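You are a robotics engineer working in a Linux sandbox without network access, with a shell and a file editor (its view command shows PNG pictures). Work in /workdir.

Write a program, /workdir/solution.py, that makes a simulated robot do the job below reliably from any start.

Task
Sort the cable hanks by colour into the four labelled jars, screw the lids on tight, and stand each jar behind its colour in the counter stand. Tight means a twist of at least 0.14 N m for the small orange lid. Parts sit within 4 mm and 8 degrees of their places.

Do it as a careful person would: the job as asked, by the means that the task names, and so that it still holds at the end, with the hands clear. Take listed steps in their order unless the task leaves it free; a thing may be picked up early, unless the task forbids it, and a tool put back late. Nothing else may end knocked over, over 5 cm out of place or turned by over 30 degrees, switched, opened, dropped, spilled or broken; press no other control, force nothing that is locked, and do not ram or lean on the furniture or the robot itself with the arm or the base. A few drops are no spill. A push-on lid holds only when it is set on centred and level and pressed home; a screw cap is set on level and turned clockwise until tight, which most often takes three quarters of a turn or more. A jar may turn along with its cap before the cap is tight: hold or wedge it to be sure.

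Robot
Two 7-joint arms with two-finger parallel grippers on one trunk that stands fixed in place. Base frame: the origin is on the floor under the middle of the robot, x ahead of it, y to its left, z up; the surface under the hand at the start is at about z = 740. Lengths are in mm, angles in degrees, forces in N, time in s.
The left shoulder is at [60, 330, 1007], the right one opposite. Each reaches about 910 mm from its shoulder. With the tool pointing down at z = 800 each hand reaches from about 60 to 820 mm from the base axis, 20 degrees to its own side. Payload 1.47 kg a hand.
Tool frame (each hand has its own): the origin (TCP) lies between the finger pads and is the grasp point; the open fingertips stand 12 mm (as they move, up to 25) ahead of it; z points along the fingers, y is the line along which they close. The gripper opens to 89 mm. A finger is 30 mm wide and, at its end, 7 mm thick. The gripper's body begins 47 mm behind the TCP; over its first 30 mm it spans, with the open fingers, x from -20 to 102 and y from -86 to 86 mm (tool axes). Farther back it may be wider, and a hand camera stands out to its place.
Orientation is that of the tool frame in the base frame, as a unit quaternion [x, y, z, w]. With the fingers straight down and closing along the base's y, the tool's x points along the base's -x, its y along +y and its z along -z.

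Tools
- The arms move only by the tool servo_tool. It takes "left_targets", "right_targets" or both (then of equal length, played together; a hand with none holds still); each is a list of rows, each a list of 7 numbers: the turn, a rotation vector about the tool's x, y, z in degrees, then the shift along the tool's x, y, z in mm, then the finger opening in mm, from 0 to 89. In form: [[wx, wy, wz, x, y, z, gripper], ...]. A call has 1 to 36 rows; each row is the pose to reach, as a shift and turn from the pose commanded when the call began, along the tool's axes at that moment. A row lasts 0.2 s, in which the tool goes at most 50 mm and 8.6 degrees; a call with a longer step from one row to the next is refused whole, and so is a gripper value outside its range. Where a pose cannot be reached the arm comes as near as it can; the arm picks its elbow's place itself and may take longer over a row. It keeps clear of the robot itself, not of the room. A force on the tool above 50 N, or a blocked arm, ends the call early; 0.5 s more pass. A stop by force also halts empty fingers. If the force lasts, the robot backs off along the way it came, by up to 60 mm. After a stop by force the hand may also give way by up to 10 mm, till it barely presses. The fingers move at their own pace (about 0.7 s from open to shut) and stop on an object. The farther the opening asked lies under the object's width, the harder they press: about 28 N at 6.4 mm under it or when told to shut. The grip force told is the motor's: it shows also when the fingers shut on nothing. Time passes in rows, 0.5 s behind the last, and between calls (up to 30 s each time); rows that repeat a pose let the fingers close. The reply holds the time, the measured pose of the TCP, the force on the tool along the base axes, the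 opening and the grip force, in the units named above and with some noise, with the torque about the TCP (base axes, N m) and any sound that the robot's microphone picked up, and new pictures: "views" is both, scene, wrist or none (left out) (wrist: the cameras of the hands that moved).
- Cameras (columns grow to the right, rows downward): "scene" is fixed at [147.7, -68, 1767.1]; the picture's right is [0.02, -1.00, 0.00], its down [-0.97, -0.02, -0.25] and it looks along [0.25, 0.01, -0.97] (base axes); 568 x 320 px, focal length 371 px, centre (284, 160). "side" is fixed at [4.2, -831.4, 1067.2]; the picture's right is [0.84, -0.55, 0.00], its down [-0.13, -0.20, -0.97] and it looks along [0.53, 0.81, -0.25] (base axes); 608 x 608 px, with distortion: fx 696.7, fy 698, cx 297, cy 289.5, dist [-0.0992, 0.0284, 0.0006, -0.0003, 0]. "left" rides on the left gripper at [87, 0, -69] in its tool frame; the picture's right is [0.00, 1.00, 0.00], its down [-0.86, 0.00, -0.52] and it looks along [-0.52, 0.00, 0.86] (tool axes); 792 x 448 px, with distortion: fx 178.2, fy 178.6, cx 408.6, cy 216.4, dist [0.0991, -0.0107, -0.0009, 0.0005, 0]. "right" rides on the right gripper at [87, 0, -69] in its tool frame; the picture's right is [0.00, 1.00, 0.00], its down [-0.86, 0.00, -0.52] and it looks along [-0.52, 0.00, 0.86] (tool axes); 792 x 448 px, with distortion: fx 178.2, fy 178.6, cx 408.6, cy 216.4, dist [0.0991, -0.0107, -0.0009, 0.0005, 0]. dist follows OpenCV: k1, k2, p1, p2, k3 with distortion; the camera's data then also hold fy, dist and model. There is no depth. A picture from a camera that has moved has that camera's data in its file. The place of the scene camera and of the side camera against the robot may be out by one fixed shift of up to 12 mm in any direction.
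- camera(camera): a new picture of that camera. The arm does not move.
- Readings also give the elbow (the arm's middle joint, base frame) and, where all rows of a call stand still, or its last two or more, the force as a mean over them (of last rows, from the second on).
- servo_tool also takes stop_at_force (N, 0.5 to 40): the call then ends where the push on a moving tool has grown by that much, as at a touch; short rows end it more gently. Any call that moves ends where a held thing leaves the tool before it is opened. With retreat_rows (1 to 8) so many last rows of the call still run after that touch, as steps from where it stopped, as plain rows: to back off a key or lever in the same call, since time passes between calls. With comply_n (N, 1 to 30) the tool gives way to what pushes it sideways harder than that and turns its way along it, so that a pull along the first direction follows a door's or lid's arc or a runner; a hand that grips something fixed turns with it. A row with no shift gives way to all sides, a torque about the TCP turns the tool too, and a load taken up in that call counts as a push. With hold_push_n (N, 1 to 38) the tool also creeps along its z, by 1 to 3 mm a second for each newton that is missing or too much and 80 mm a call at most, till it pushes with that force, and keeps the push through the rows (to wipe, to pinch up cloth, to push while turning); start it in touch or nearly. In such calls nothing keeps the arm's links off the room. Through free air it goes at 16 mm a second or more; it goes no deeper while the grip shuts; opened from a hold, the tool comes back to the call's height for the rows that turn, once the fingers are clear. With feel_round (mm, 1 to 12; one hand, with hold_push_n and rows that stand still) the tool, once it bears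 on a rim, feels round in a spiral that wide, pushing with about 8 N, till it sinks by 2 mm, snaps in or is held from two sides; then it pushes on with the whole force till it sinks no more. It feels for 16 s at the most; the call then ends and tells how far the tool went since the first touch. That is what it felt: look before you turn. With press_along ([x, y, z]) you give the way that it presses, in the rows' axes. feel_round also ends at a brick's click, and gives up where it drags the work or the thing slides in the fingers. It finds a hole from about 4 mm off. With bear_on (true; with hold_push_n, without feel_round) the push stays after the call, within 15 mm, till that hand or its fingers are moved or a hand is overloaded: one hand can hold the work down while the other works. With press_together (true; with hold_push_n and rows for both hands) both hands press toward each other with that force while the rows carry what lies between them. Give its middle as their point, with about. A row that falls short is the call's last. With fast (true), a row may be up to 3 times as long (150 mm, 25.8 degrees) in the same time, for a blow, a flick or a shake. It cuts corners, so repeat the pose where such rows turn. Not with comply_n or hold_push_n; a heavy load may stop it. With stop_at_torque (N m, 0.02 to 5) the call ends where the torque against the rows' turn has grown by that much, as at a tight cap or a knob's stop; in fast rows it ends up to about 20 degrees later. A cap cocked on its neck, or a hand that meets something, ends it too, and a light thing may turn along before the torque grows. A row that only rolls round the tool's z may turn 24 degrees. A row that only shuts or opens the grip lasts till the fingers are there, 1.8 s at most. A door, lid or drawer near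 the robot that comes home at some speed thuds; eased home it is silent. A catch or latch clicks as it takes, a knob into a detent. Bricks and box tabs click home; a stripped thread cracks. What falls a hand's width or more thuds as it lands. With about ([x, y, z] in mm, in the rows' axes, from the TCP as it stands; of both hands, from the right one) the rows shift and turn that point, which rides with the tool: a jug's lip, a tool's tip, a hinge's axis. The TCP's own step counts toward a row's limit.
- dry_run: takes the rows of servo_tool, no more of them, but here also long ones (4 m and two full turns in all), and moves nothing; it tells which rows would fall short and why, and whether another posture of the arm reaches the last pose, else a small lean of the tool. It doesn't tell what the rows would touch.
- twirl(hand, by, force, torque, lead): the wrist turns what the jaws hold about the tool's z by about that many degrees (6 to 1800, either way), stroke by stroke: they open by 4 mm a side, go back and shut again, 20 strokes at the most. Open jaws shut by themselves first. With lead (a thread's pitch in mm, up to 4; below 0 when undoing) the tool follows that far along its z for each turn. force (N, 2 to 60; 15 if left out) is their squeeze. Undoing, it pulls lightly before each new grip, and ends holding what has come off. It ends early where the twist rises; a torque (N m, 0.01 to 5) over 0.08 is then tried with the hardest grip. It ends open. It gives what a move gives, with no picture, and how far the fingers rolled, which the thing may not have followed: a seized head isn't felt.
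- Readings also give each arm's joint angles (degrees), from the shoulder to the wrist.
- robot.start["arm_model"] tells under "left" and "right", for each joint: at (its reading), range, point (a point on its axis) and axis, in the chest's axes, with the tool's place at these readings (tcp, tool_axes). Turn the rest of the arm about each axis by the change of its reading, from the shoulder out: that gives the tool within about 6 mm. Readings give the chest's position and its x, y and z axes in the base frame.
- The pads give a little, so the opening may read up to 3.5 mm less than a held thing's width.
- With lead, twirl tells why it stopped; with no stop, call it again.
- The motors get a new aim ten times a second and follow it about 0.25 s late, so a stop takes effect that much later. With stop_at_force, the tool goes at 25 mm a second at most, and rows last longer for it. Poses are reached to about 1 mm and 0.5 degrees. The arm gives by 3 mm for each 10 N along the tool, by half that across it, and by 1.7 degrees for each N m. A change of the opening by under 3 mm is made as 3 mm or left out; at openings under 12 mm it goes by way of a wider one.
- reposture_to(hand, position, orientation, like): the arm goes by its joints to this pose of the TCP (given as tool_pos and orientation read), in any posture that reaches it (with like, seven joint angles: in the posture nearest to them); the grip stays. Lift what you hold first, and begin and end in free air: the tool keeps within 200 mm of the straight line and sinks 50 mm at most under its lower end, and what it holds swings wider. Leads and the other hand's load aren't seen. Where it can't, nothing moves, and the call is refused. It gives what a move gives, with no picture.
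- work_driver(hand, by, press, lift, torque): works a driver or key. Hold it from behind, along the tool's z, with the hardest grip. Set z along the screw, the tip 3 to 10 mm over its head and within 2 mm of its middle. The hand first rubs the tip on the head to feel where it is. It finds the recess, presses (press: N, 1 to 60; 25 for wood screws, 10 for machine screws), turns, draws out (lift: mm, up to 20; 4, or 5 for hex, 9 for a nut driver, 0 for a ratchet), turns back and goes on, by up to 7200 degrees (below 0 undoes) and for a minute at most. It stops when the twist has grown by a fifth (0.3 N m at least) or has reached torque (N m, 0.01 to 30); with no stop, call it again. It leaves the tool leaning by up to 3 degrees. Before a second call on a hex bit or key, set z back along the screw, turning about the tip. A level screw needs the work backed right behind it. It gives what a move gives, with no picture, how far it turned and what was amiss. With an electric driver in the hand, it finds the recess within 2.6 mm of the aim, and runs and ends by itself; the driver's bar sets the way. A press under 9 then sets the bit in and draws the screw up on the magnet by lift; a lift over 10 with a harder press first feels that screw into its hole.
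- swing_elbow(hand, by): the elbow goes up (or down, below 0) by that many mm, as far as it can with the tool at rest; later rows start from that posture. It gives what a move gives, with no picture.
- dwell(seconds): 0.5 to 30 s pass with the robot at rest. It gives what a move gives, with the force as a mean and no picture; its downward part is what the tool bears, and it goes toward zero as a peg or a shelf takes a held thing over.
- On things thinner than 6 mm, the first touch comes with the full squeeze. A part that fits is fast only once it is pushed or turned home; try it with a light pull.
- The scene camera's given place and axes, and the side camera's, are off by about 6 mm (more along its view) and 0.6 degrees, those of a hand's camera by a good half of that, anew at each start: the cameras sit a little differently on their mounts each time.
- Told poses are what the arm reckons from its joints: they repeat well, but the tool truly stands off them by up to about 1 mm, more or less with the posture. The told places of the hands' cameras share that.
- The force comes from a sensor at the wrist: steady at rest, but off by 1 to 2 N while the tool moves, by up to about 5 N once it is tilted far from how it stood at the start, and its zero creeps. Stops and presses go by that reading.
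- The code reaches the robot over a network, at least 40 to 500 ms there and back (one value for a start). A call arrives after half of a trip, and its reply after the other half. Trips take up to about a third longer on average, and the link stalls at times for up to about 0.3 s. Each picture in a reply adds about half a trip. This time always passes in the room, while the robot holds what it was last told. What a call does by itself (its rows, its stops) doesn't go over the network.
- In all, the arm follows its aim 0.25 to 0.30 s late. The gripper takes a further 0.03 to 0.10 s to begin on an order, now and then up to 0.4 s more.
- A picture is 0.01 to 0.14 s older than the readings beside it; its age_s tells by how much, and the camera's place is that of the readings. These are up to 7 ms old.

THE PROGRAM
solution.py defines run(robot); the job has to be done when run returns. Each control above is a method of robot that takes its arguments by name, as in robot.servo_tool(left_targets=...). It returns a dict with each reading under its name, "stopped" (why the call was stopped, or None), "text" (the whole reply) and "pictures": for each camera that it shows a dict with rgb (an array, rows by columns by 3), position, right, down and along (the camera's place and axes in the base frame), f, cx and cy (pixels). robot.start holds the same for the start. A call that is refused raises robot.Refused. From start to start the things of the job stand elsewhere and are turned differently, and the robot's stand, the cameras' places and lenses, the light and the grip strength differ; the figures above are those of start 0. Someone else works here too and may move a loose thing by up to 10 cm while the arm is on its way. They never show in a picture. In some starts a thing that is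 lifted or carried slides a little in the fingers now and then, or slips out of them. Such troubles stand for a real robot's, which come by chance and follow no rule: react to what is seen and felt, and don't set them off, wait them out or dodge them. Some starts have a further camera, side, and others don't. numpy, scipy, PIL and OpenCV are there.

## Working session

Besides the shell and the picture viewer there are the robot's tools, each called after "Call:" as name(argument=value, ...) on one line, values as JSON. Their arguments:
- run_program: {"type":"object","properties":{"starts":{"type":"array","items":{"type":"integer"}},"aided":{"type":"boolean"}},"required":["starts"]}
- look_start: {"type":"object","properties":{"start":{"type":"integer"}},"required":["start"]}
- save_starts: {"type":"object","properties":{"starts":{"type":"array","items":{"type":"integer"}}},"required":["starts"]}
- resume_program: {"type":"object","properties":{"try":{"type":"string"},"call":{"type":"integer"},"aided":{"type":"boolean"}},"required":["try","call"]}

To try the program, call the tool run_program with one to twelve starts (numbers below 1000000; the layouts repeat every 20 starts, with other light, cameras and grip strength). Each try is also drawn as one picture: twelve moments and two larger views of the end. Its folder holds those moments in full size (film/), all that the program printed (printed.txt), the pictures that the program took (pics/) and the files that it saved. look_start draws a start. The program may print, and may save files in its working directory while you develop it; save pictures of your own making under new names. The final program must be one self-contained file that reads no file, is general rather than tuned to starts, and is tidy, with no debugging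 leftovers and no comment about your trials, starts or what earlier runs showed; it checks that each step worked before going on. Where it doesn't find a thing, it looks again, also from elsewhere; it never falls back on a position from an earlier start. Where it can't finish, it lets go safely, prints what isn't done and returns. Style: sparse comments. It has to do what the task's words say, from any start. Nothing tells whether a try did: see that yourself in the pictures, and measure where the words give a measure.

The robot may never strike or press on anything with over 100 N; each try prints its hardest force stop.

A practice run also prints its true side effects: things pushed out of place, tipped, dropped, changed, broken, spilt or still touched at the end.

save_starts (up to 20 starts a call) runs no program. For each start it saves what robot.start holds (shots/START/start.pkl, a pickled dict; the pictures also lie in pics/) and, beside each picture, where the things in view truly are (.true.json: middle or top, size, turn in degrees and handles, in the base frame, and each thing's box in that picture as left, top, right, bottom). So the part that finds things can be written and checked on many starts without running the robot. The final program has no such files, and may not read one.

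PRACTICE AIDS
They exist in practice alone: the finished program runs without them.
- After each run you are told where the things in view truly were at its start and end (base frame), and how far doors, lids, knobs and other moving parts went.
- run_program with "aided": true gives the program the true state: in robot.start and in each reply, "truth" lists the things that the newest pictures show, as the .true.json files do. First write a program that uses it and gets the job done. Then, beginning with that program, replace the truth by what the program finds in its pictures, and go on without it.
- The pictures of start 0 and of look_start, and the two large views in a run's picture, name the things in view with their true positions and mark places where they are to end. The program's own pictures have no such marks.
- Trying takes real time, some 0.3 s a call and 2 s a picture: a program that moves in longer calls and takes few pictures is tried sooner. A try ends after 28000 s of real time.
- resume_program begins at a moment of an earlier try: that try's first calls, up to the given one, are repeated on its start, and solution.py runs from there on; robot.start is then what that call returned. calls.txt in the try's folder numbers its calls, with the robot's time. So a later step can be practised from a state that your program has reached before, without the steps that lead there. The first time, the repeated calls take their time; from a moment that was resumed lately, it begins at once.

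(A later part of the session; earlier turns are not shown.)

```bash
cd /workdir; ls; wc -l src/*.py; cat mk.sh; cat src/p1.py
```

```text
__pycache__
base.py
common.py
ds.py
emu.py
exp1.py
exp2.py
exp3.py
exp4.py
exp5.py
exp6.py
exp7.py
fake.py
k1.py
k10.py
k11.py
k12.py
k13.py
k14.py
k15.py
k16.py
k17.py
k18.py
k19.py
k2.py
k3.py
k4.py
k5.py
k6.py
k7.py
k8.py
k9.py
kin.py
lg.sh
mk.sh
mounts.pkl
o1.txt
o2.txt
oracle.pkl
pics
runs
s1.py
s10.py
s11.py
s2.py
s3.py
s4.py
s5.py
s6.py
s7.py
s8.py
s9.py
sheet.py
shots
solution.py
src
src_v1
start0
t1.py
t2.py
t3.py
t4.py
t5.py
tv.py
v
vis.py
   45 src/aid.py
   76 src/dbg.py
  404 src/p1.py
  411 src/p2.py
   16 src/p2_oldrim.py
  487 src/p3.py
 1439 total
#!/bin/bash
cd /workdir
if [ "$1" = final ]; then cat src/p1.py src/p2.py src/p3.py > solution.py; else cat src/p1.py src/p2.py src/p3.py src/dbg.py > solution.py; fi
python3 -m py_compile solution.py && wc -l solution.py
"""Sort cable hanks into their jars, screw the lids on and stand the jars in the counter stand.

A pose is (x, y, z, heading, tilt): the hand's camera side faces the heading, and the fingers
are swung from straight down toward the heading by the tilt.
"""
from contextlib import suppress
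from dataclasses import dataclass
from functools import cached_property

import cv2
import numpy as np
from scipy.ndimage import gaussian_filter1d
from scipy.optimize import least_squares, linear_sum_assignment
from scipy.spatial.transform import Rotation

COLOURS = ('white', 'pink', 'green', 'blue')
TABLE, MAT = 740.0, 748.0
HANKS_PER_JAR, HANK_LEVEL = 2, MAT + 16
JAR_RADIUS, JAR_RIM = 27.5, MAT + 140
LID_RADIUS, LID_HEIGHT = 29.5, 16.0
STAND_HALF, STAND_TOP, STAND_FLOOR = np.array([39.0, 155.0]), MAT + 31, MAT + 8
CAPPED_TOP, PLACED_TOP = MAT + 143, STAND_FLOOR + 143
HOLE_RADIUS, HOLES = 28.5, np.array([(0.0, 114), (0, 38), (0, -38), (0, -114)])
MAT_SPAN, BENCH_SPAN = np.array([(-266, -395), (45, 395)]), np.array([(-305, -520), (70, 520)])
SIDE_LIMIT = 645.0
TRAVEL, REST = JAR_RIM + 100, JAR_RIM + 150
CAMERA = np.array([87.0, 0, -69])
HOME_JOINTS = (0, -42, 0, 138, 0, 83, 0)


class Trouble(Exception):
    """A step did not go as intended."""


class OutOfReach(Trouble):
    """No arm has a clear way there."""


class Refusal(Trouble):
    """The robot turned a call down."""


class FellShort(Trouble):
    """An arm stopped short of its aim in free air."""


def unit(heading):
    angle = np.radians(heading)
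    return np.stack([np.cos(angle), np.sin(angle)], -1)


def bearing(vector):
    return np.degrees(np.arctan2(vector[..., 1], vector[..., 0]))


def wrap(angle, around=0.0):
    return (angle - around + 180) % 360 - 180 + around


def length(vector):
    return np.linalg.norm(vector, axis=-1)


def grid(*axes):
    return np.stack(np.meshgrid(*axes, indexing='ij'), -1).reshape(-1, len(axes)).astype(float)


def turned(offsets, angle):
    return offsets @ np.array([unit(angle), unit(angle + 90)])


def lifted(xy, z):
    xy = np.asarray(xy, float)
    return np.stack(np.broadcast_arrays(xy[..., 0], xy[..., 1], z), -1)


def make_pose(xy, z, heading, tilt=0.0):
    xy = np.asarray(xy, float)
    return np.stack(np.broadcast_arrays(xy[..., 0], xy[..., 1], z, heading, tilt), -1)


def at_height(pose, z):
    return make_pose(pose[..., :2], z, pose[..., 3], pose[..., 4])


def looking_down(xy, heading, tilt):
    """A pose from which the hand's camera looks steeply into a jar, past the fingers."""
    ahead = unit(tilt) @ CAMERA[[0, 2]] + 210 * np.tan(np.radians(np.maximum(tilt - 20, -3)))
    return make_pose(xy - ahead[..., None] * unit(heading), TRAVEL + 15, heading, tilt)


def tool_axes(pose):
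    (ch, sh), (ct, st) = np.moveaxis(unit(pose[..., 3]), -1, 0), np.moveaxis(unit(pose[..., 4]), -1, 0)
    columns = [(ch * ct, sh * ct, st), (sh, -ch, 0 * ch), (ch * st, sh * st, -ct)]
    return np.stack([np.stack(column, -1) for column in columns], -1)


def hand_outline(opening):
    """Points on the outside of the gripper and its camera, in the tool frame."""
    tip, knee_y, knee_z = (np.interp(opening, (25, 59, 89), values)
                           for values in ((25, 20, 12), (63, 76, 86), (-45, -55, -70)))
    pad = opening / 2
    finger = [(pad + 7, tip), (pad + 10, tip - 20), (pad + 13, tip - 40),
              ((pad + 13 + knee_y) / 2, (tip - 40 + knee_z) / 2), (knee_y, knee_z)]
    half = [(x, y, z) for x in (-15, 0, 15) for y, z in finger]
    half += [(x, y, z) for x in (-20, 33) for y, z in ((15, -47), (52, -60), (52, -110), (25, -150))]
    half += [(-55, 17, -82), (-55, 17, -120), (60, 12, -95), (77, 15, -77), (100, 15, -65), (110, 15, -85)]
    return np.vstack([half, np.multiply(half, (1, -1, 1))])


@dataclass(eq=False)
class Hank:
    colour: str
    xy: np.ndarray
    heading: float


@dataclass(eq=False)
class Jar:
    colour: str
    xy: np.ndarray = None
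    lid: np.ndarray = None
    hanks: int = 0
    turned: float = 0.0
    tight: bool = False
    placed: bool = False


@dataclass
class Load:
    """A thing in a hand, and the pose in which it was taken."""
    thing: object
    origin: np.ndarray


class World:
    """What is known of the bench. A lid is given by the middle of its top."""

    def __init__(self):
        self.stand, self.angle = None, 0.0
        self.holes, self.jars = {}, {colour: Jar(colour) for colour in COLOURS}
        self.lids, self.hanks = [], []

    def at(self, offsets):
        return self.stand + turned(np.asarray(offsets, float), self.angle)

    def offset(self, points):
        return turned(points[..., :2] - self.stand, -self.angle)

    def floor(self, xy):
        offset = self.offset(xy)
        return MAT if np.all((offset > MAT_SPAN[0] - 25) & (offset < MAT_SPAN[1] + 25)) else TABLE

    def standing(self):
        return [jar for jar in self.jars.values() if jar.xy is not None]

    def posts(self, but=None):
        """Loose things as upright cylinders (x, y, radius, top), leaving out the thing at `but`."""
        things = [(jar.xy, [(*jar.xy, LID_RADIUS, JAR_RIM if jar.lid is None else jar.lid[2])])
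                  for jar in self.standing()]
        things += [(lid[:2], [(*lid[:2], LID_RADIUS, lid[2])]) for lid in self.lids]
        things += [(hank.xy, [(*hank.xy + s * unit(hank.heading), 14, HANK_LEVEL + 4) for s in range(-44, 45, 22)])
                   for hank in self.hanks]
        kept = [post for xy, posts in things if but is None or length(xy - but[:2]) > 10 for post in posts]
        return np.array(kept).reshape(-1, 4)

    def clearance(self, points, posts):
        """Distance from points to the posts, the stand, the board behind it and the room's sides."""
        offset, z = self.offset(points), points[..., 2]
        beside = np.abs(offset) - STAND_HALF
        stand = length(np.maximum(np.concatenate([beside, z[..., None] - STAND_TOP], -1), 0))
        board = np.maximum(75 + 0.3 * (z - MAT) - offset[..., 0], np.abs(offset[..., 1]) - 300)
        gap = np.minimum.reduce([stand, board, SIDE_LIMIT - np.abs(offset[..., 1])])
        for x, y, radius, top in posts:
            out = np.hypot(points[..., 0] - x, points[..., 1] - y) - radius
            gap = np.minimum(gap, np.hypot(np.maximum(out, 0), np.maximum(z - top, 0)))
        return gap


class Rig:
    """The robot, with its latest readings."""

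    def __init__(self, robot):
        self.robot, self.state, self.world = robot, robot.start, World()
        self.arms = [Arm(self, 'left'), Arm(self, 'right')]
        self.arms[0].other, self.arms[1].other = self.arms[::-1]

    def call(self, name, **arguments):
        try:
            self.state = getattr(self.robot, name)(**arguments)
        except self.robot.Refused as refusal:
            raise Refusal(f'{name} refused: {refusal}')
        return self.state['stopped']


class Arm:
    LINK_RADII, HAND_RADII = np.array([70, 70, 70, 70, 70, 65, 60, 52, 42]), np.array([115, 145, 85])
    LINK_MARGINS = np.array([45, 45, 45, 45, 45, 45, 40, 35, 25, 0, 0, 0])

    def __init__(self, rig, name):
        self.rig, self.name, self.other = rig, name, None
        self.side = 1 if name == 'left' else -1
        self.opening, self.load, self.shunned = 89.0, None, np.zeros((0, 5))
        model, chest = rig.state['arm_model'][name], np.array(rig.state['chest position'])
        self.zero, self.limits = np.array(model['at']), np.array(model['range'])
        self.limits[[1, 2, 3, 5]] = (-85, 110), (-125, 125), (25, 178), (-70, 150)
        self.points, self.tcp = np.array(model['point']) + chest, np.array(model['tcp']) + chest
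        self.axes = np.array(model['axis']) / length(np.array(model['axis']))[:, None]
        self.frame = np.array(model['tool_axes']).T
        self.shoulder = self.points[0, :2]

    def read(self, key):
        return np.array(self.rig.state[f'{self.name}_{key}'], float)

    @property
    def rotation(self):
        return Rotation.from_quat(self.read('orientation')).as_matrix()

    @property
    def pose(self):
        position, axes = self.read('tool_pos'), self.rotation
        heading = wrap(bearing(axes[:, 1]) + 90, self.radial(position))
        return np.array([*position, heading, np.degrees(np.arctan2(axes[:2, 2] @ unit(heading), -axes[2, 2]))])

    def radial(self, place):
        return bearing(place[..., :2] - self.shoulder)

    def chain(self, joints):
        """Tool position and axes, and each joint's point and axis, for rows of joint angles."""
        turn, shift = np.tile(np.eye(3), (len(joints), 1, 1)), np.zeros((len(joints), 3))
        points, axes = [], []
        for point, axis, angle in zip(self.points, self.axes, (joints - self.zero).T):
            points.append(turn @ point + shift)
            axes.append(turn @ axis)
            turn = turn @ Rotation.from_rotvec(np.outer(angle, axis), degrees=True).as_matrix()
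            shift = points[-1] - turn @ point
        return turn @ self.tcp + shift, turn @ self.frame, np.stack(points, 1), np.stack(axes, 1)

    def follow(self, joints, poses, rounds=3):
        """The joint angles that the servo reaches next, its miss, and points along the links."""
        wanted = tool_axes(poses)
        for _ in range(rounds):
            tcp, frame, points, axes = self.chain(joints)
            spin = Rotation.from_matrix(wanted @ frame.transpose(0, 2, 1)).as_rotvec()
            error = np.hstack([poses[:, :3] - tcp, 200 * spin])
            jacobian = np.concatenate([np.cross(axes, tcp[:, None] - points), 200 * axes], 2)
            normal = jacobian.transpose(0, 2, 1) @ jacobian + 25 * np.eye(6)
            step = (jacobian @ np.linalg.solve(normal, error[..., None]))[..., 0]
            joints = joints + np.degrees(step / np.maximum(1, np.abs(step).max(1, keepdims=True) / 0.4))
        return joints, length(error), self.links(points)

    @staticmethod
    def links(points):
        shoulder, upper, elbow, wrist, flange = (points[:, i] for i in (1, 2, 3, 5, 6))
        return np.stack([*np.linspace(shoulder, upper, 4), *np.linspace(elbow, wrist, 4), flange], 1)

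    def spheres(self, with_hand=True):
        tcp, frame, points, _ = self.chain(self.read('joint angles')[None])
        hand = tcp + np.array([(0, 0, -10), (0, 0, -75), (90, 0, -80)]) @ frame[0].T
        return np.vstack([self.links(points)[0], hand[:3 * with_hand]])

    def rate(self, paths, opening, but=None, others=None):
        """Scores paths by their room to obstacles and joint limits (-inf: unfit); gives the links at their ends."""
        world, outline, count = self.rig.world, hand_outline(opening), len(paths)
        posts = world.posts(but)
        bases = [(*arm.shoulder, 65, arm.points[0, 2] + 60) for arm in (self, self.other)]
        others = self.other.spheres() if others is None else others
        others = np.broadcast_to(others, (count, *others.shape[-2:]))
        radii = np.r_[self.LINK_RADII, np.zeros(len(outline))]
        margins = np.r_[self.LINK_MARGINS[:9], np.zeros(len(outline))]
        sizes = np.r_[self.LINK_RADII, self.HAND_RADII] + 2 * np.sqrt(np.outer(margins, self.LINK_MARGINS))
        sizes = sizes[:, :others.shape[1]]
        joints, links = np.tile(self.read('joint angles'), (count, 1)), np.zeros((count, 9, 3))
        apart = paths[:, 2:, None] - self.shunned
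        apart[..., 3] = wrap(apart[..., 3])
        live = np.flatnonzero(np.all(length(apart * (1, 1, 1, 3, 3)) > 40, (1, 2)))
        paths = np.concatenate([np.tile(self.pose, (count, 1, 1)), paths], 1)
        room, slack, effort = np.full(count, 25.0), np.full(count, 35.0), np.zeros(count)
        for leg in range(1, paths.shape[1]):
            first, change = paths[:, leg - 1], paths[:, leg] - paths[:, leg - 1]
            span = np.maximum(length(change[:, :3]) / 50, length(change[:, 3:]) / 12)
            effort += span
            for part in np.linspace(0, 1, int(span.max()) + 2)[1:]:
                if not len(live):
                    break
                poses = first[live] + part * change[live]
                joints[live], miss, links[live] = self.follow(joints[live], poses)
                hand = poses[:, None, :3] + outline @ tool_axes(poses).transpose(0, 2, 1)
                body = np.concatenate([links[live], hand], 1)
                gap = world.clearance(body, posts)
                gap = np.minimum(gap, (length(body[:, :, None] - others[live, None]) - sizes).min(2))
                gap[:, 6:] = np.minimum(gap[:, 6:], world.clearance(body[:, 6:], bases))
                gap = np.minimum(gap - radii, 10 * (body[..., 2] - radii - TABLE + 1))
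                inside = np.minimum(joints[live] - self.limits[:, 0], self.limits[:, 1] - joints[live]).min(1)
                room[live] = np.minimum(room[live], gap.min(1))
                slack[live] = np.minimum(slack[live], np.where(miss < 3, inside, 0))
                live = live[(room[live] > 2) & (slack[live] > 5)]
        scores = np.full(count, -np.inf)
        scores[live] = np.log(room[live] / 25 * slack[live] / 35) - effort[live] / 60 - (joints[live, 2] / 90) ** 2
        return scores, links

    def routes(self, goals, height=TRAVEL):
        """Paths that rise, swing round the shoulder and go down to each list of goals."""
        goals = np.array(goals, float)
        goals[..., 3] += (wrap(goals[:, 0, 3], self.radial(goals[:, 0])) - goals[:, 0, 3])[:, None]
        start = self.pose
        up = np.tile(at_height(start, max(start[2], height)), (len(goals), 1))
        over = at_height(goals[:, 0], np.maximum(goals[:, 0, 2], height))
        middle = (up + over) / 2
        reach = (length(up[:, :2] - self.shoulder) + length(over[:, :2] - self.shoulder)) / 2
        middle[:, :2] = self.shoulder + reach[:, None] * unit((self.radial(up) + self.radial(over)) / 2)
        return np.concatenate([np.stack([up, middle, over], 1), goals], 1)

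    def plan(self, goals, opening, but=None, height=TRAVEL, cost=0.0, others=None):
        """The best of several lists of goals, as (score, index, path)."""
        paths = self.routes(goals, height)
        scores = self.rate(paths, opening, but, others)[0] - cost
        best = int(np.argmax(scores))
        return scores[best], best, paths[best]

    def servo(self, rows, **options):
        return self.rig.call('servo_tool', **{f'{self.name}_targets': np.asarray(rows, float).tolist()}, **options)

    def rows(self, poses):
        axes = self.rotation
        turns = Rotation.from_matrix(axes.T @ tool_axes(poses)).as_rotvec(degrees=True)
        shifts = (poses[:, :3] - self.read('tool_pos')) @ axes
        return np.c_[turns, shifts, np.full(len(poses), self.opening)]

    def go(self, *path, opening=None, step=45.0, touch=None):
        """Moves through poses. With `touch` it ends where it meets that force, and tells whether it did."""
        if opening is not None:
            self.opening = opening
        poses = [self.pose]
        for goal in path:
            change = goal - poses[-1]
            rows = max(length(change[:3]) / step, length(change[3:]) / 7.5)
            if rows > 0.1 or goal is path[-1]:
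                poses += list(np.linspace(poses[-1], goal, int(rows) + 2)[1:])
        for first in range(1, len(poses), 36):
            part = np.array(poses[first:first + 36])
            stopped = self.servo(self.rows(part), **({'stop_at_force': touch} if touch else {}))
            self.check_load()
            if stopped and touch:
                return True
            miss = self.pose - part[-1]
            if stopped or length(miss[:3]) > 8 or max(abs(wrap(miss[3])), abs(miss[4])) > 4:
                self.shunned = np.vstack([self.shunned, path[-1]])
                raise Trouble(stopped) if stopped else FellShort(f'the {self.name} arm fell short')
        return False

    def check_load(self):
        if self.load and self.read('gripper_width') < 8:
            self.load = None
            raise Trouble(f'something slipped out of the {self.name} hand')

    def settle(self, pose, **options):
        """Goes to a pose in free air, and corrects what a contact before it has left."""
        self.go(pose, **options)
        if length(self.pose[:3] - pose[:3]) > 0.8:
            self.go(pose)

    def fingers(self, opening):
        self.opening = opening
        self.servo([[0, 0, 0, 0, 0, 0, opening]])
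        return float(self.read('gripper_width'))

    def feel(self, **options):
        """Force and torque at rest."""
        self.servo([[0, 0, 0, 0, 0, 0, self.opening]] * 3, **options)
        return np.array([self.read('force'), self.read('ft_torque')])

    def rest_pose(self):
        return make_pose((330, self.rig.world.stand[1] + self.side * 490), REST, 0.0)

    def rest_joints(self):
        return self.follow(np.array([HOME_JOINTS], float), self.rest_pose()[None], 25)[0][0]

    def unwind(self):
        """Goes to the rest pose by the joints, into the plain elbow-up posture."""
        goal = self.rest_pose()
        stopped = self.rig.call('reposture_to', hand=self.name, position=goal[:3].tolist(),
                                orientation=Rotation.from_matrix(tool_axes(goal)).as_quat().tolist(),
                                like=self.rest_joints().tolist())
        self.check_load()
        if stopped:
            raise Trouble(stopped)

    def resting(self):
        return length(self.pose - self.rest_pose()) < 15

    def rest(self):
        if self.resting():
            return
        if self.pose[2] < REST - 5:
            with suppress(FellShort):
                self.go(at_height(self.pose, REST))
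        try:
            self.unwind()
        except Refusal:
            score, _, path = self.plan([[self.rest_pose()]], 70, self.pose, REST, others=self.other.spheres(False))
            with suppress(FellShort):
                self.go(*(path if np.isfinite(score) else path[:2]))
            self.unwind()
```

```bash
cd /workdir; cat src/p2.py
```

```text
RING = lifted(unit(np.arange(0.0, 360, 5)), 0)
CABLE_CHROMA = np.array([(-0.01, -0.02), (0.16, 0.04), (-0.24, -0.09), (-0.06, 0.12)])


class View:
    """A picture with its camera, and the maps that the searches use. The mat's grey is scaled to 60."""

    def __init__(self, picture, mount=np.zeros(6), grey=60.0):
        self.picture = picture
        self.remount(mount)
        self.rgb = (picture['rgb'] * (60 / grey)).astype(np.float32)
        red, green, blue = cv2.split(self.rgb)
        self.red, self.seen = red, np.ones_like(red)
        self.glow = red - 1.1 * np.maximum(green, blue) - np.maximum(blue - green, 0)
        self.orange = np.clip(10 * self.glow / (red + 30) - 1, 0, 1)
        self.pale_orange = np.clip(20 * self.glow / (red + 30) - 0.5, 0, 1)

    @cached_property
    def chroma(self):
        red, green, blue = cv2.split(np.log(cv2.GaussianBlur(self.rgb, (0, 0), 0.7) + 1))
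        return np.dstack([red - green, blue - green])

    @cached_property
    def tints(self):
        """For each pixel, which of the four colours it shows."""
        light, vivid = self.rgb.max(2), length(self.chroma) > 0.09
        hues = [vivid & (light > 45) & (np.abs(wrap(bearing(self.chroma) - hue)) < 33) for hue in (25, 197, 113)]
        return np.dstack([~vivid & (light > 100), *hues]).astype(np.float32)

    @cached_property
    def cable(self):
        return self.tints.max(2) * (self.rgb.max(2) > 85)

    def remount(self, mount):
        """Corrects the camera's told place by a shift and a turn along its own axes."""
        axes = np.array([self.picture[key] for key in ('right', 'down', 'along')], float)
        self.position = self.picture['position'] + mount[:3] @ axes
        self.axes = Rotation.from_rotvec(mount[3:], degrees=True).as_matrix() @ axes

    def project(self, points):
        lens = self.picture
        x, y, z = np.moveaxis((points - self.position) @ self.axes.T, -1, 0)
        x, y = x / np.maximum(z, 1), y / np.maximum(z, 1)
        k1, k2, p1, p2, k3 = lens.get('dist', np.zeros(5))
        r = np.minimum(x * x + y * y, 6)
        radial = 1 + r * (k1 + r * (k2 + r * k3))
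        x, y = x * radial + p2 * r + 2 * x * (p1 * y + p2 * x), y * radial + p1 * r + 2 * y * (p1 * y + p2 * x)
        pixels = np.stack([lens['cx'] + lens['f'] * x, lens['cy'] + lens.get('fy', lens['f']) * y], -1)
        return np.where(z[..., None] > 1, np.clip(pixels, -5000, 5000), -5000)

    def sample(self, image, points, outside=0.0):
        pixels = self.project(points).astype(np.float32).reshape(-1, points.shape[-2], 2)
        values = cv2.remap(image, pixels, None, cv2.INTER_LINEAR, borderValue=outside)
        return values.reshape(points.shape[:-1] + image.shape[2:])

    def hide(self, points):
        """Marks what lies behind a convex thing as unseen."""
        points = points[(points - self.position) @ self.axes[2] > 10]
        if len(points):
            cv2.fillConvexPoly(self.seen, cv2.convexHull(self.project(points).astype(np.int32)), 0)

    def pixel_size(self, point):
        return length(point - self.position) / self.picture['f']


def field(low, high, step):
    return np.stack(np.meshgrid(*map(np.arange, low, high, (step, step)), indexing='ij'), -1).astype(float)


def square(centre, reach, step):
    return field(centre[:2] - reach, centre[:2] + reach + step / 2, step)


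def fuse(views, name, points):
    """One of the views' maps at the points, with more weight on the nearer views."""
    weights = [view.sample(view.seen, points) * (300 / length(points - view.position)) ** 3 for view in views]
    total = sum(weight.T * view.sample(getattr(view, name), points).T for view, weight in zip(views, weights))
    return (total / np.maximum(sum(weights), 0.2).T).T


def match(image, inside, outside):
    return cv2.filter2D(image, -1, inside / inside.sum() - outside / outside.sum(), borderType=cv2.BORDER_CONSTANT)


def peaks(score, cells, least, spacing):
    """Indices of the score's peaks, best first."""
    score, found = score.copy(), []
    while score.max() > least:
        found.append(np.unravel_index(score.argmax(), score.shape))
        score[length(cells - cells[found[-1]]) < spacing] = least
    return found


def fit_circle(view, image, centre, radius, depth=0.0, spread=(0.01, 0.01), reach=9.0):
    """Fits the outline of a short cylinder, bright in the image, whose top lies near the centre.

    Its height and tilt may differ by the spread. Gives its top, its axis and the share of the outline that fits.
    """
    centre, frame, total = np.array(centre, float), np.eye(3), np.zeros(6)
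    stiffness = 1 / np.array([50, 50, spread[0], spread[1], spread[1], 0.15]) ** 2
    pixel = view.pixel_size(centre)
    for reach in (reach, 4, 2.5):
        axis, normals = frame[2], RING @ frame
        edge = radius * normals - depth * np.outer(normals @ (view.position - centre) > radius, axis)
        steps = np.arange(-reach - 2 * pixel, reach + 2 * pixel, pixel / 6)
        profiles = view.sample(image, centre + edge[:, None] + steps[:, None] * normals[:, None], np.nan)
        fall = np.nan_to_num(-6 * gaussian_filter1d(profiles, 3, order=1))[:, 12:-12]
        offsets, sharp = steps[12 + fall.argmax(1)], fall.max(1) > 8
        rays = centre + edge - view.position
        across = normals - np.outer((normals * rays).sum(1) / (rays @ axis), axis)
        rows = np.c_[across, np.radians(np.cross(edge, across))[:, :2], np.ones(len(edge))]
        noise, change = 0.4 * pixel * length(across), np.zeros(6)
        for slack in (8, 4, 2, 1.4, 1, 1):
            weights = sharp / (1 + ((offsets - rows @ change) / noise / slack) ** 2) ** 2 / noise ** 2 / 8
            change = np.linalg.solve(rows.T * weights @ rows + np.diag(stiffness),
                                     rows.T * weights @ offsets - stiffness * total)
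        total[:5] += change[:5]
        centre += change[:3]
        frame = Rotation.from_rotvec([*change[3:5], 0], degrees=True).apply(frame)
    return centre, frame[2], np.mean(sharp & (np.abs(offsets - rows @ change) < 1.5 * noise))


def fit_lid(view, top, **options):
    return fit_circle(view, view.glow, top, LID_RADIUS, LID_HEIGHT, **options)


def fit_hole(view, top, **options):
    return fit_circle(view, -view.red, top, HOLE_RADIUS, **options)


def find_stand(views):
    """The stand's rough middle and angle, and how well it matches."""
    cells = field((250, -500), (950, 500), 4)
    orange, options = fuse(views, 'orange', lifted(cells, STAND_TOP)), []
    for angle in np.arange(-30.0, 31, 3):
        local = turned(square(np.zeros(2), 180, 4), -angle)
        beside, hole = (np.abs(local) - STAND_HALF).max(-1), length(local[..., None, :] - HOLES).min(-1)
        score = match(orange, (beside < 0) & (hole > HOLE_RADIUS), (hole < 18) | (np.abs(beside - 15) < 9))
        options.append((cells[np.unravel_index(score.argmax(), score.shape)], angle, score.max()))
    return max(options, key=lambda option: option[2])


def find_lids(views, cells, height):
    """Tops of the lids at about this height."""
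    orange, distance = fuse(views, 'pale_orange', lifted(cells, height)), length(square(np.zeros(2), 44, 2))
    disc, halo = distance < 25, np.abs(distance - 39) < 5
    score = match(orange, disc, halo) * (cv2.filter2D(orange, -1, disc / disc.sum()) > 0.6)
    lids = []
    for index in peaks(score, cells, 0.2, 45):
        fits = [fit_lid(view, lifted(cells[index], height), spread=(6, 3)) for view in views]
        tops = [top for top, _, share in fits if share > 0.45 and abs(top[2] - height) < 16]
        if len(tops) > 1:
            lids.append(np.median(tops, 0))
    return lids


def rim_score(view, cells):
    """How clearly a jar's rim and thread show as rings over each cell, and how much of them is seen."""
    light, size = np.log(cv2.GaussianBlur(view.rgb.mean(2), (0, 0), 0.6) + 10), cells.shape[:2]
    light[view.seen < 1] = np.nan
    score, count, local = np.zeros(size), np.zeros(size), square(np.zeros(2), 32, 1)
    for radius, height in ((24.9, JAR_RIM - 1), (26.3, JAR_RIM - 7.5)):
        flat = view.sample(light, lifted(cells, height), np.nan)
        slopes = np.dstack(np.gradient(cv2.GaussianBlur(flat, (5, 5), 0.7)))
        edges = np.nan_to_num(unit(2 * bearing(slopes)) / (1 + 0.015 ** 2 / (length(slopes)[..., None] ** 2 + 1e-9)))
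        band = np.exp(-((length(local) - radius) / 2) ** 2)
        for edge, across in zip(cv2.split(edges), cv2.split(unit(2 * bearing(local)))):
            score += cv2.filter2D(edge, -1, across * band / band.sum(), borderType=cv2.BORDER_CONSTANT) / 4
        flat = np.pad(flat, 30, constant_values=np.nan)
        for way in unit(np.arange(0, 360, 7.5)):
            shifts = np.round(30 + np.outer(radius + np.array([-2.2, 0, 2.2]), way)).astype(int)
            inner, ring, outer = (flat[i:i + size[0], j:j + size[1]] for i, j in shifts)
            ridge = np.clip(np.minimum(ring - outer, ring - inner + 0.03) / 0.08, -0.3, 1)
            score += np.nan_to_num(ridge) / 192
            count += np.isfinite(ridge) / 96
    return cv2.GaussianBlur(score, (0, 0), 0.7), count


def find_rims(views, cells, least):
    """Middles of the open jars, best first. The cells are a millimetre apart."""
    total, weights = np.zeros(cells.shape[:2]), np.zeros(cells.shape[:2])
    for view in views:
        slope = length(cells - view.position[:2]) / (view.position[2] - JAR_RIM)
        near = np.ix_((slope < 1.3).any(1), (slope < 1.3).any(0))
        if min(near[0].size, near[1].size) > 5:
            score, count = rim_score(view, cells[near])
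            weight = np.exp(-slope[near] ** 2) * count ** 2
            total[near] += weight * score
            weights[near] += weight
    score, rims = total / np.maximum(weights, 0.5), []
    for index in peaks(score, cells, least, 50):
        weight = np.maximum(score - 0.7 * score[index], 0) * (length(cells - cells[index]) < 4)
        rims.append(np.tensordot(weight, cells, 2) / weight.sum())
    return rims


def band_votes(view, xy, others):
    """How much of each colour the near side of a jar's label shows."""
    toward = view.position[:2] - xy
    around = xy + JAR_RADIUS * unit(bearing(toward) + np.arange(-60, 61, 4))
    points = lifted(around, MAT + np.arange(38.0, 62, 2)[:, None])
    rays = view.position - points
    clear = view.sample(view.seen, points)
    for other in others:
        part = np.clip(((other - points[..., :2]) * rays[..., :2]).sum(-1) / length(rays[..., :2]) ** 2,
                       0, (CAPPED_TOP - points[..., 2]) / rays[..., 2])
        clear *= length(points[..., :2] + part[..., None] * rays[..., :2] - other) > LID_RADIUS
    facing = np.clip((length(toward) - 45) / 60, 0, 1) * (250 / length(rays[0, 0])) ** 2
    return facing * (view.sample(view.tints, points) * clear[..., None]).mean((0, 1))


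def assign(votes):
    """Gives each row of votes a colour of its own."""
    votes = np.reshape(votes, (-1, len(COLOURS)))
    rows, columns = linear_sum_assignment(votes / (votes.sum(1, keepdims=True) + 0.05), maximize=True)
    return {COLOURS[column]: row for row, column in zip(rows, columns)}


def find_hanks(views, cells):
    """Hanks that lie on the cells, which are 2 mm apart."""
    cable, angles, scores = fuse(views, 'cable', lifted(cells, HANK_LEVEL)), np.arange(0.0, 180, 10), []
    for angle in angles:
        along, across = np.moveaxis(np.abs(turned(square(np.zeros(2), 58, 2), -angle)), -1, 0)
        scores.append(match(cable, (along < 52) & (across < 9), (along < 48) & (np.abs(across - 23) < 5)))
    hanks = []
    for index in peaks(np.max(scores, 0), cells, 0.33, 12):
        hank = fit_hank(views, cells[index], angles[np.argmax([score[index] for score in scores])])
        if hank and not any(np.all(np.abs(turned(hank.xy - other.xy, -other.heading)) < (45, 12)) for other in hanks):
            hanks.append(hank)
    return hanks


def fit_hank(views, xy, heading):
    """The hank whose orange tie is near this place, if there is one."""
    local, spots, weights = field((-28, -16), (29, 17), 1), [], []
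    points = lifted(xy + turned(local, heading), HANK_LEVEL + 2)
    for view in views:
        tie = cv2.GaussianBlur(view.sample(np.maximum(view.glow, 0), points), (0, 0), 1.5)
        peak = np.unravel_index(tie.argmax(), tie.shape)
        weight = np.maximum(tie - tie[peak] / 2, 0) * (length(local - local[peak]) < 14)
        pixel = view.pixel_size(points[peak])
        if tie[peak] > 12 and (weight > 0).sum() < 260 and pixel < 3 and view.sample(view.seen, points)[peak] > 0.9:
            spots.append(np.tensordot(weight, points, 2)[:2] / weight.sum())
            weights.append((tie[peak] / pixel) ** 3)
    if not spots:
        return None
    xy, local = np.average(spots, 0, weights), field((-56, -16), (57, 17), 1)
    points = lifted(xy + turned(local, heading), HANK_LEVEL)
    along, across = np.moveaxis(local, -1, 0)
    cable = fuse(views, 'cable', points)
    if min(cable[:50].mean(), cable[-50:].mean()) < 0.1:
        return None
    heading += np.degrees((cable * along * across).sum() / (cable * along ** 2).sum())
    chroma = np.vstack([view.sample(view.chroma, points)[
        (view.sample(view.cable * view.seen * (view.picture['rgb'].max(2) < 248), points) > 0.8) & (np.abs(along) > 10)]
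        for view in views if view.pixel_size(points[0, 0]) < 3.2])
    if len(chroma) > 30:
        return Hank(COLOURS[np.argmin(length(CABLE_CHROMA - np.median(chroma, 0)))], xy, heading)
    return None


class Eyes:
    """Keeps the world up to date from the hands' cameras."""

    def __init__(self, rig):
        self.rig, self.world = rig, rig.world
        self.mounts = {arm: np.zeros(6) for arm in rig.arms}
        self.greys = dict.fromkeys(rig.arms, 60.0)

    def shoot(self, arm):
        """A picture, with the points of the hand that block it."""
        outline = hand_outline(max(arm.read('gripper_width'), 40))
        outline = np.vstack([outline[(outline[:, 0] < 20) & (outline[:, 2] > -75)] + (4, 0, 2),
                             grid((33,), (-60, 60), (-55,)), grid((32,), (-32, 32), (25,))[:2 * bool(arm.load)]])
        picture = self.rig.robot.camera(camera=arm.name)['pictures'][arm.name]
        return arm, picture, arm.read('tool_pos') + outline @ arm.rotation.T

    def develop(self, arm, picture, hand):
        view = View(picture, self.mounts[arm], self.greys[arm])
        view.hide(hand)
        return view

    def look(self, arm):
        return self.develop(*self.shoot(arm))

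    def orient(self, pictures):
        self.world.stand, self.world.angle, score = find_stand([View(picture) for picture in pictures])
        return score > 0.35

    def calibrate(self, shots):
        """Finds each camera's colour cast and true mount, from the mat, the holes and the lids."""
        world = self.world
        views = [self.develop(*shot) for shot in shots]
        world.stand, world.angle, _ = find_stand(views)
        mat = lifted(world.at(grid(np.arange(-240, -50, 8), np.arange(-260, 261, 8))), MAT)
        owners = [self.rig.arms.index(shot[0]) for shot in shots]
        for index, arm in enumerate(self.rig.arms):
            greys = [view.sample(view.rgb, mat)[view.sample(view.seen, mat) > 0.9]
                     for view, owner in zip(views, owners) if owner == index]
            self.greys[arm] = self.greys[arm] / 60 * np.median(np.vstack(greys), 0)
        views = [self.develop(*shot) for shot in shots]
        lids = np.reshape(self.loose_lids(views), (-1, 3))[:, :2]
        state = np.r_[np.zeros(16), world.stand, world.angle, lids.ravel()]
        spread = np.r_[(4, 4, 6, 0.35, 0.35, 0.35) * 2, np.ones(4)]

        def marks(x):
            return np.vstack([lifted(x[16:18] + turned(HOLES, x[18]), STAND_TOP),
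                              lifted(x[19:].reshape(-1, 2), MAT + LID_HEIGHT)])

        def errors(x, sights):
            misses = [x[:16] / spread, (x[16:] - state[16:]) / 50]
            for view, owner, good, pixels in sights:
                view.remount(x[6 * owner:6 * owner + 6])
                points = marks(x) + lifted(x[12 + 2 * owner:14 + 2 * owner], 0)
                misses.append((view.project(points) - pixels)[good].ravel() / 0.3)
            return np.concatenate(misses)

        for reach in (13, 6):
            sights = []
            for view, owner in zip(views, owners):
                view.remount(state[6 * owner:6 * owner + 6])
                tops, _, shares = zip(*[(fit_hole if index < len(HOLES) else fit_lid)(view, mark, reach=reach)
                                        for index, mark in enumerate(marks(state))])
                sights.append((view, owner, np.array(shares) > 0.7, view.project(np.array(tops))))
            state = least_squares(errors, state, loss='soft_l1', f_scale=2, args=(sights,)).x
        self.mounts = dict(zip(self.rig.arms, state[:12].reshape(2, 6)))
        world.stand, world.angle = state[16:18], state[18]

    def bench(self, step):
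        corners = self.world.at(grid(*BENCH_SPAN.T))
        return field(corners.min(0), corners.max(0), step)

    def loose_lids(self, views):
        return [lid for lid in find_lids(views, self.bench(2), MAT + LID_HEIGHT)
                if np.any(np.abs(self.world.offset(lid)) > STAND_HALF)]

    def read_stand(self, views):
        """Finds the hole behind each colour's label."""
        world, votes = self.world, []
        for hole in HOLES:
            face = world.at(hole + grid((-STAND_HALF[0],), np.arange(-24, 25, 2)))
            face = lifted(face, STAND_TOP - np.arange(3.0, 24, 2)[:, None])
            votes.append(fuse([v for v in views if world.offset(v.position)[0] < -140], 'tints', face).mean((0, 1)))
        names = assign(votes)
        if sum(np.argmax(votes, 0)[COLOURS.index(colour)] == row and votes[row][COLOURS.index(colour)] > 0.04
               for colour, row in names.items()) >= len(COLOURS) - 1:
            world.holes = {colour: HOLES[row] for colour, row in names.items()}

    def take_stock(self, shots):
        """Finds all things anew."""
        world = self.world
        if not world.holes:
            self.calibrate(shots)
        views = [self.develop(*shot) for shot in shots]
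        if not world.holes:
            self.read_stand(views)
        shifts = [top[:2] - hole for hole in world.at(HOLES) for view in views
                  for top, _, share in [fit_hole(view, lifted(hole, STAND_TOP))] if share > 0.75]
        if len(shifts) > 2:
            world.stand = world.stand + np.median(shifts, 0)
        spots = [(lid[:2], lid) for lid in find_lids(views, self.bench(2), CAPPED_TOP + 5)]
        spots += [(rim, None) for rim in find_rims(views, self.bench(1), 0.2)
                  if all(length(rim - xy) > 50 for xy, _ in spots)]
        spots = spots[:len(COLOURS)]
        votes = [sum(band_votes(view, xy, [other for other, _ in spots if other is not xy]) for view in views)
                 + [jar.xy is not None and length(jar.xy - xy) < 12 for jar in world.jars.values()]
                 for xy, _ in spots]
        names = assign(votes)
        for colour, jar in world.jars.items():
            jar.xy, jar.lid = spots[names[colour]] if colour in names else (None, None)
            jar.placed = (jar.lid is not None and colour in world.holes and abs(jar.lid[2] - PLACED_TOP) < 11
                          and length(world.offset(jar.lid) - world.holes[colour]) < 6)
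        for view in views:
            self.hide_jars(view)
        world.lids = self.loose_lids(views)
        world.hanks = find_hanks(views, self.bench(2))

    def hide_jars(self, view):
        for jar in self.world.standing():
            view.hide(np.vstack([lifted(jar.xy, z) + LID_RADIUS * RING for z in (MAT, CAPPED_TOP)]))

    def see_hank(self, arm, hank):
        """Checks that a hank still lies where it did, and refines its place."""
        view = self.look(arm)
        self.hide_jars(view)
        for found in find_hanks([view], square(hank.xy, 80, 2)):
            turn = wrap(2 * (found.heading - hank.heading)) / 2
            if found.colour == hank.colour and length(found.xy - hank.xy) < 16 and abs(turn) < 10:
                hank.xy, hank.heading = found.xy, hank.heading + turn
                return
        raise Trouble(f'the {hank.colour} hank has moved')

    def see_lid(self, arm, top):
        """The top and the axis of the lid that is expected here."""
        top, axis, share = fit_lid(self.look(arm), top, spread=(5, 5), reach=12)
        if share < (0.22 if arm.load else 0.4):
            raise Trouble('the lid is not where it was')
        return top, axis

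    def see_jar(self, arm, jar):
        """Checks that a jar still stands where it did, and refines its place."""
        view = self.look(arm)
        if jar.lid is None:
            found = find_rims([view], square(jar.xy, 50, 1), 0.25)
        else:
            found = [top[:2] for top, _, share in [fit_lid(view, lifted(jar.xy, jar.lid[2]))] if share > 0.4]
        if not found or length(found[0] - jar.xy) > 12:
            raise Trouble(f'the {jar.colour} jar has moved')
        jar.xy = found[0]
```

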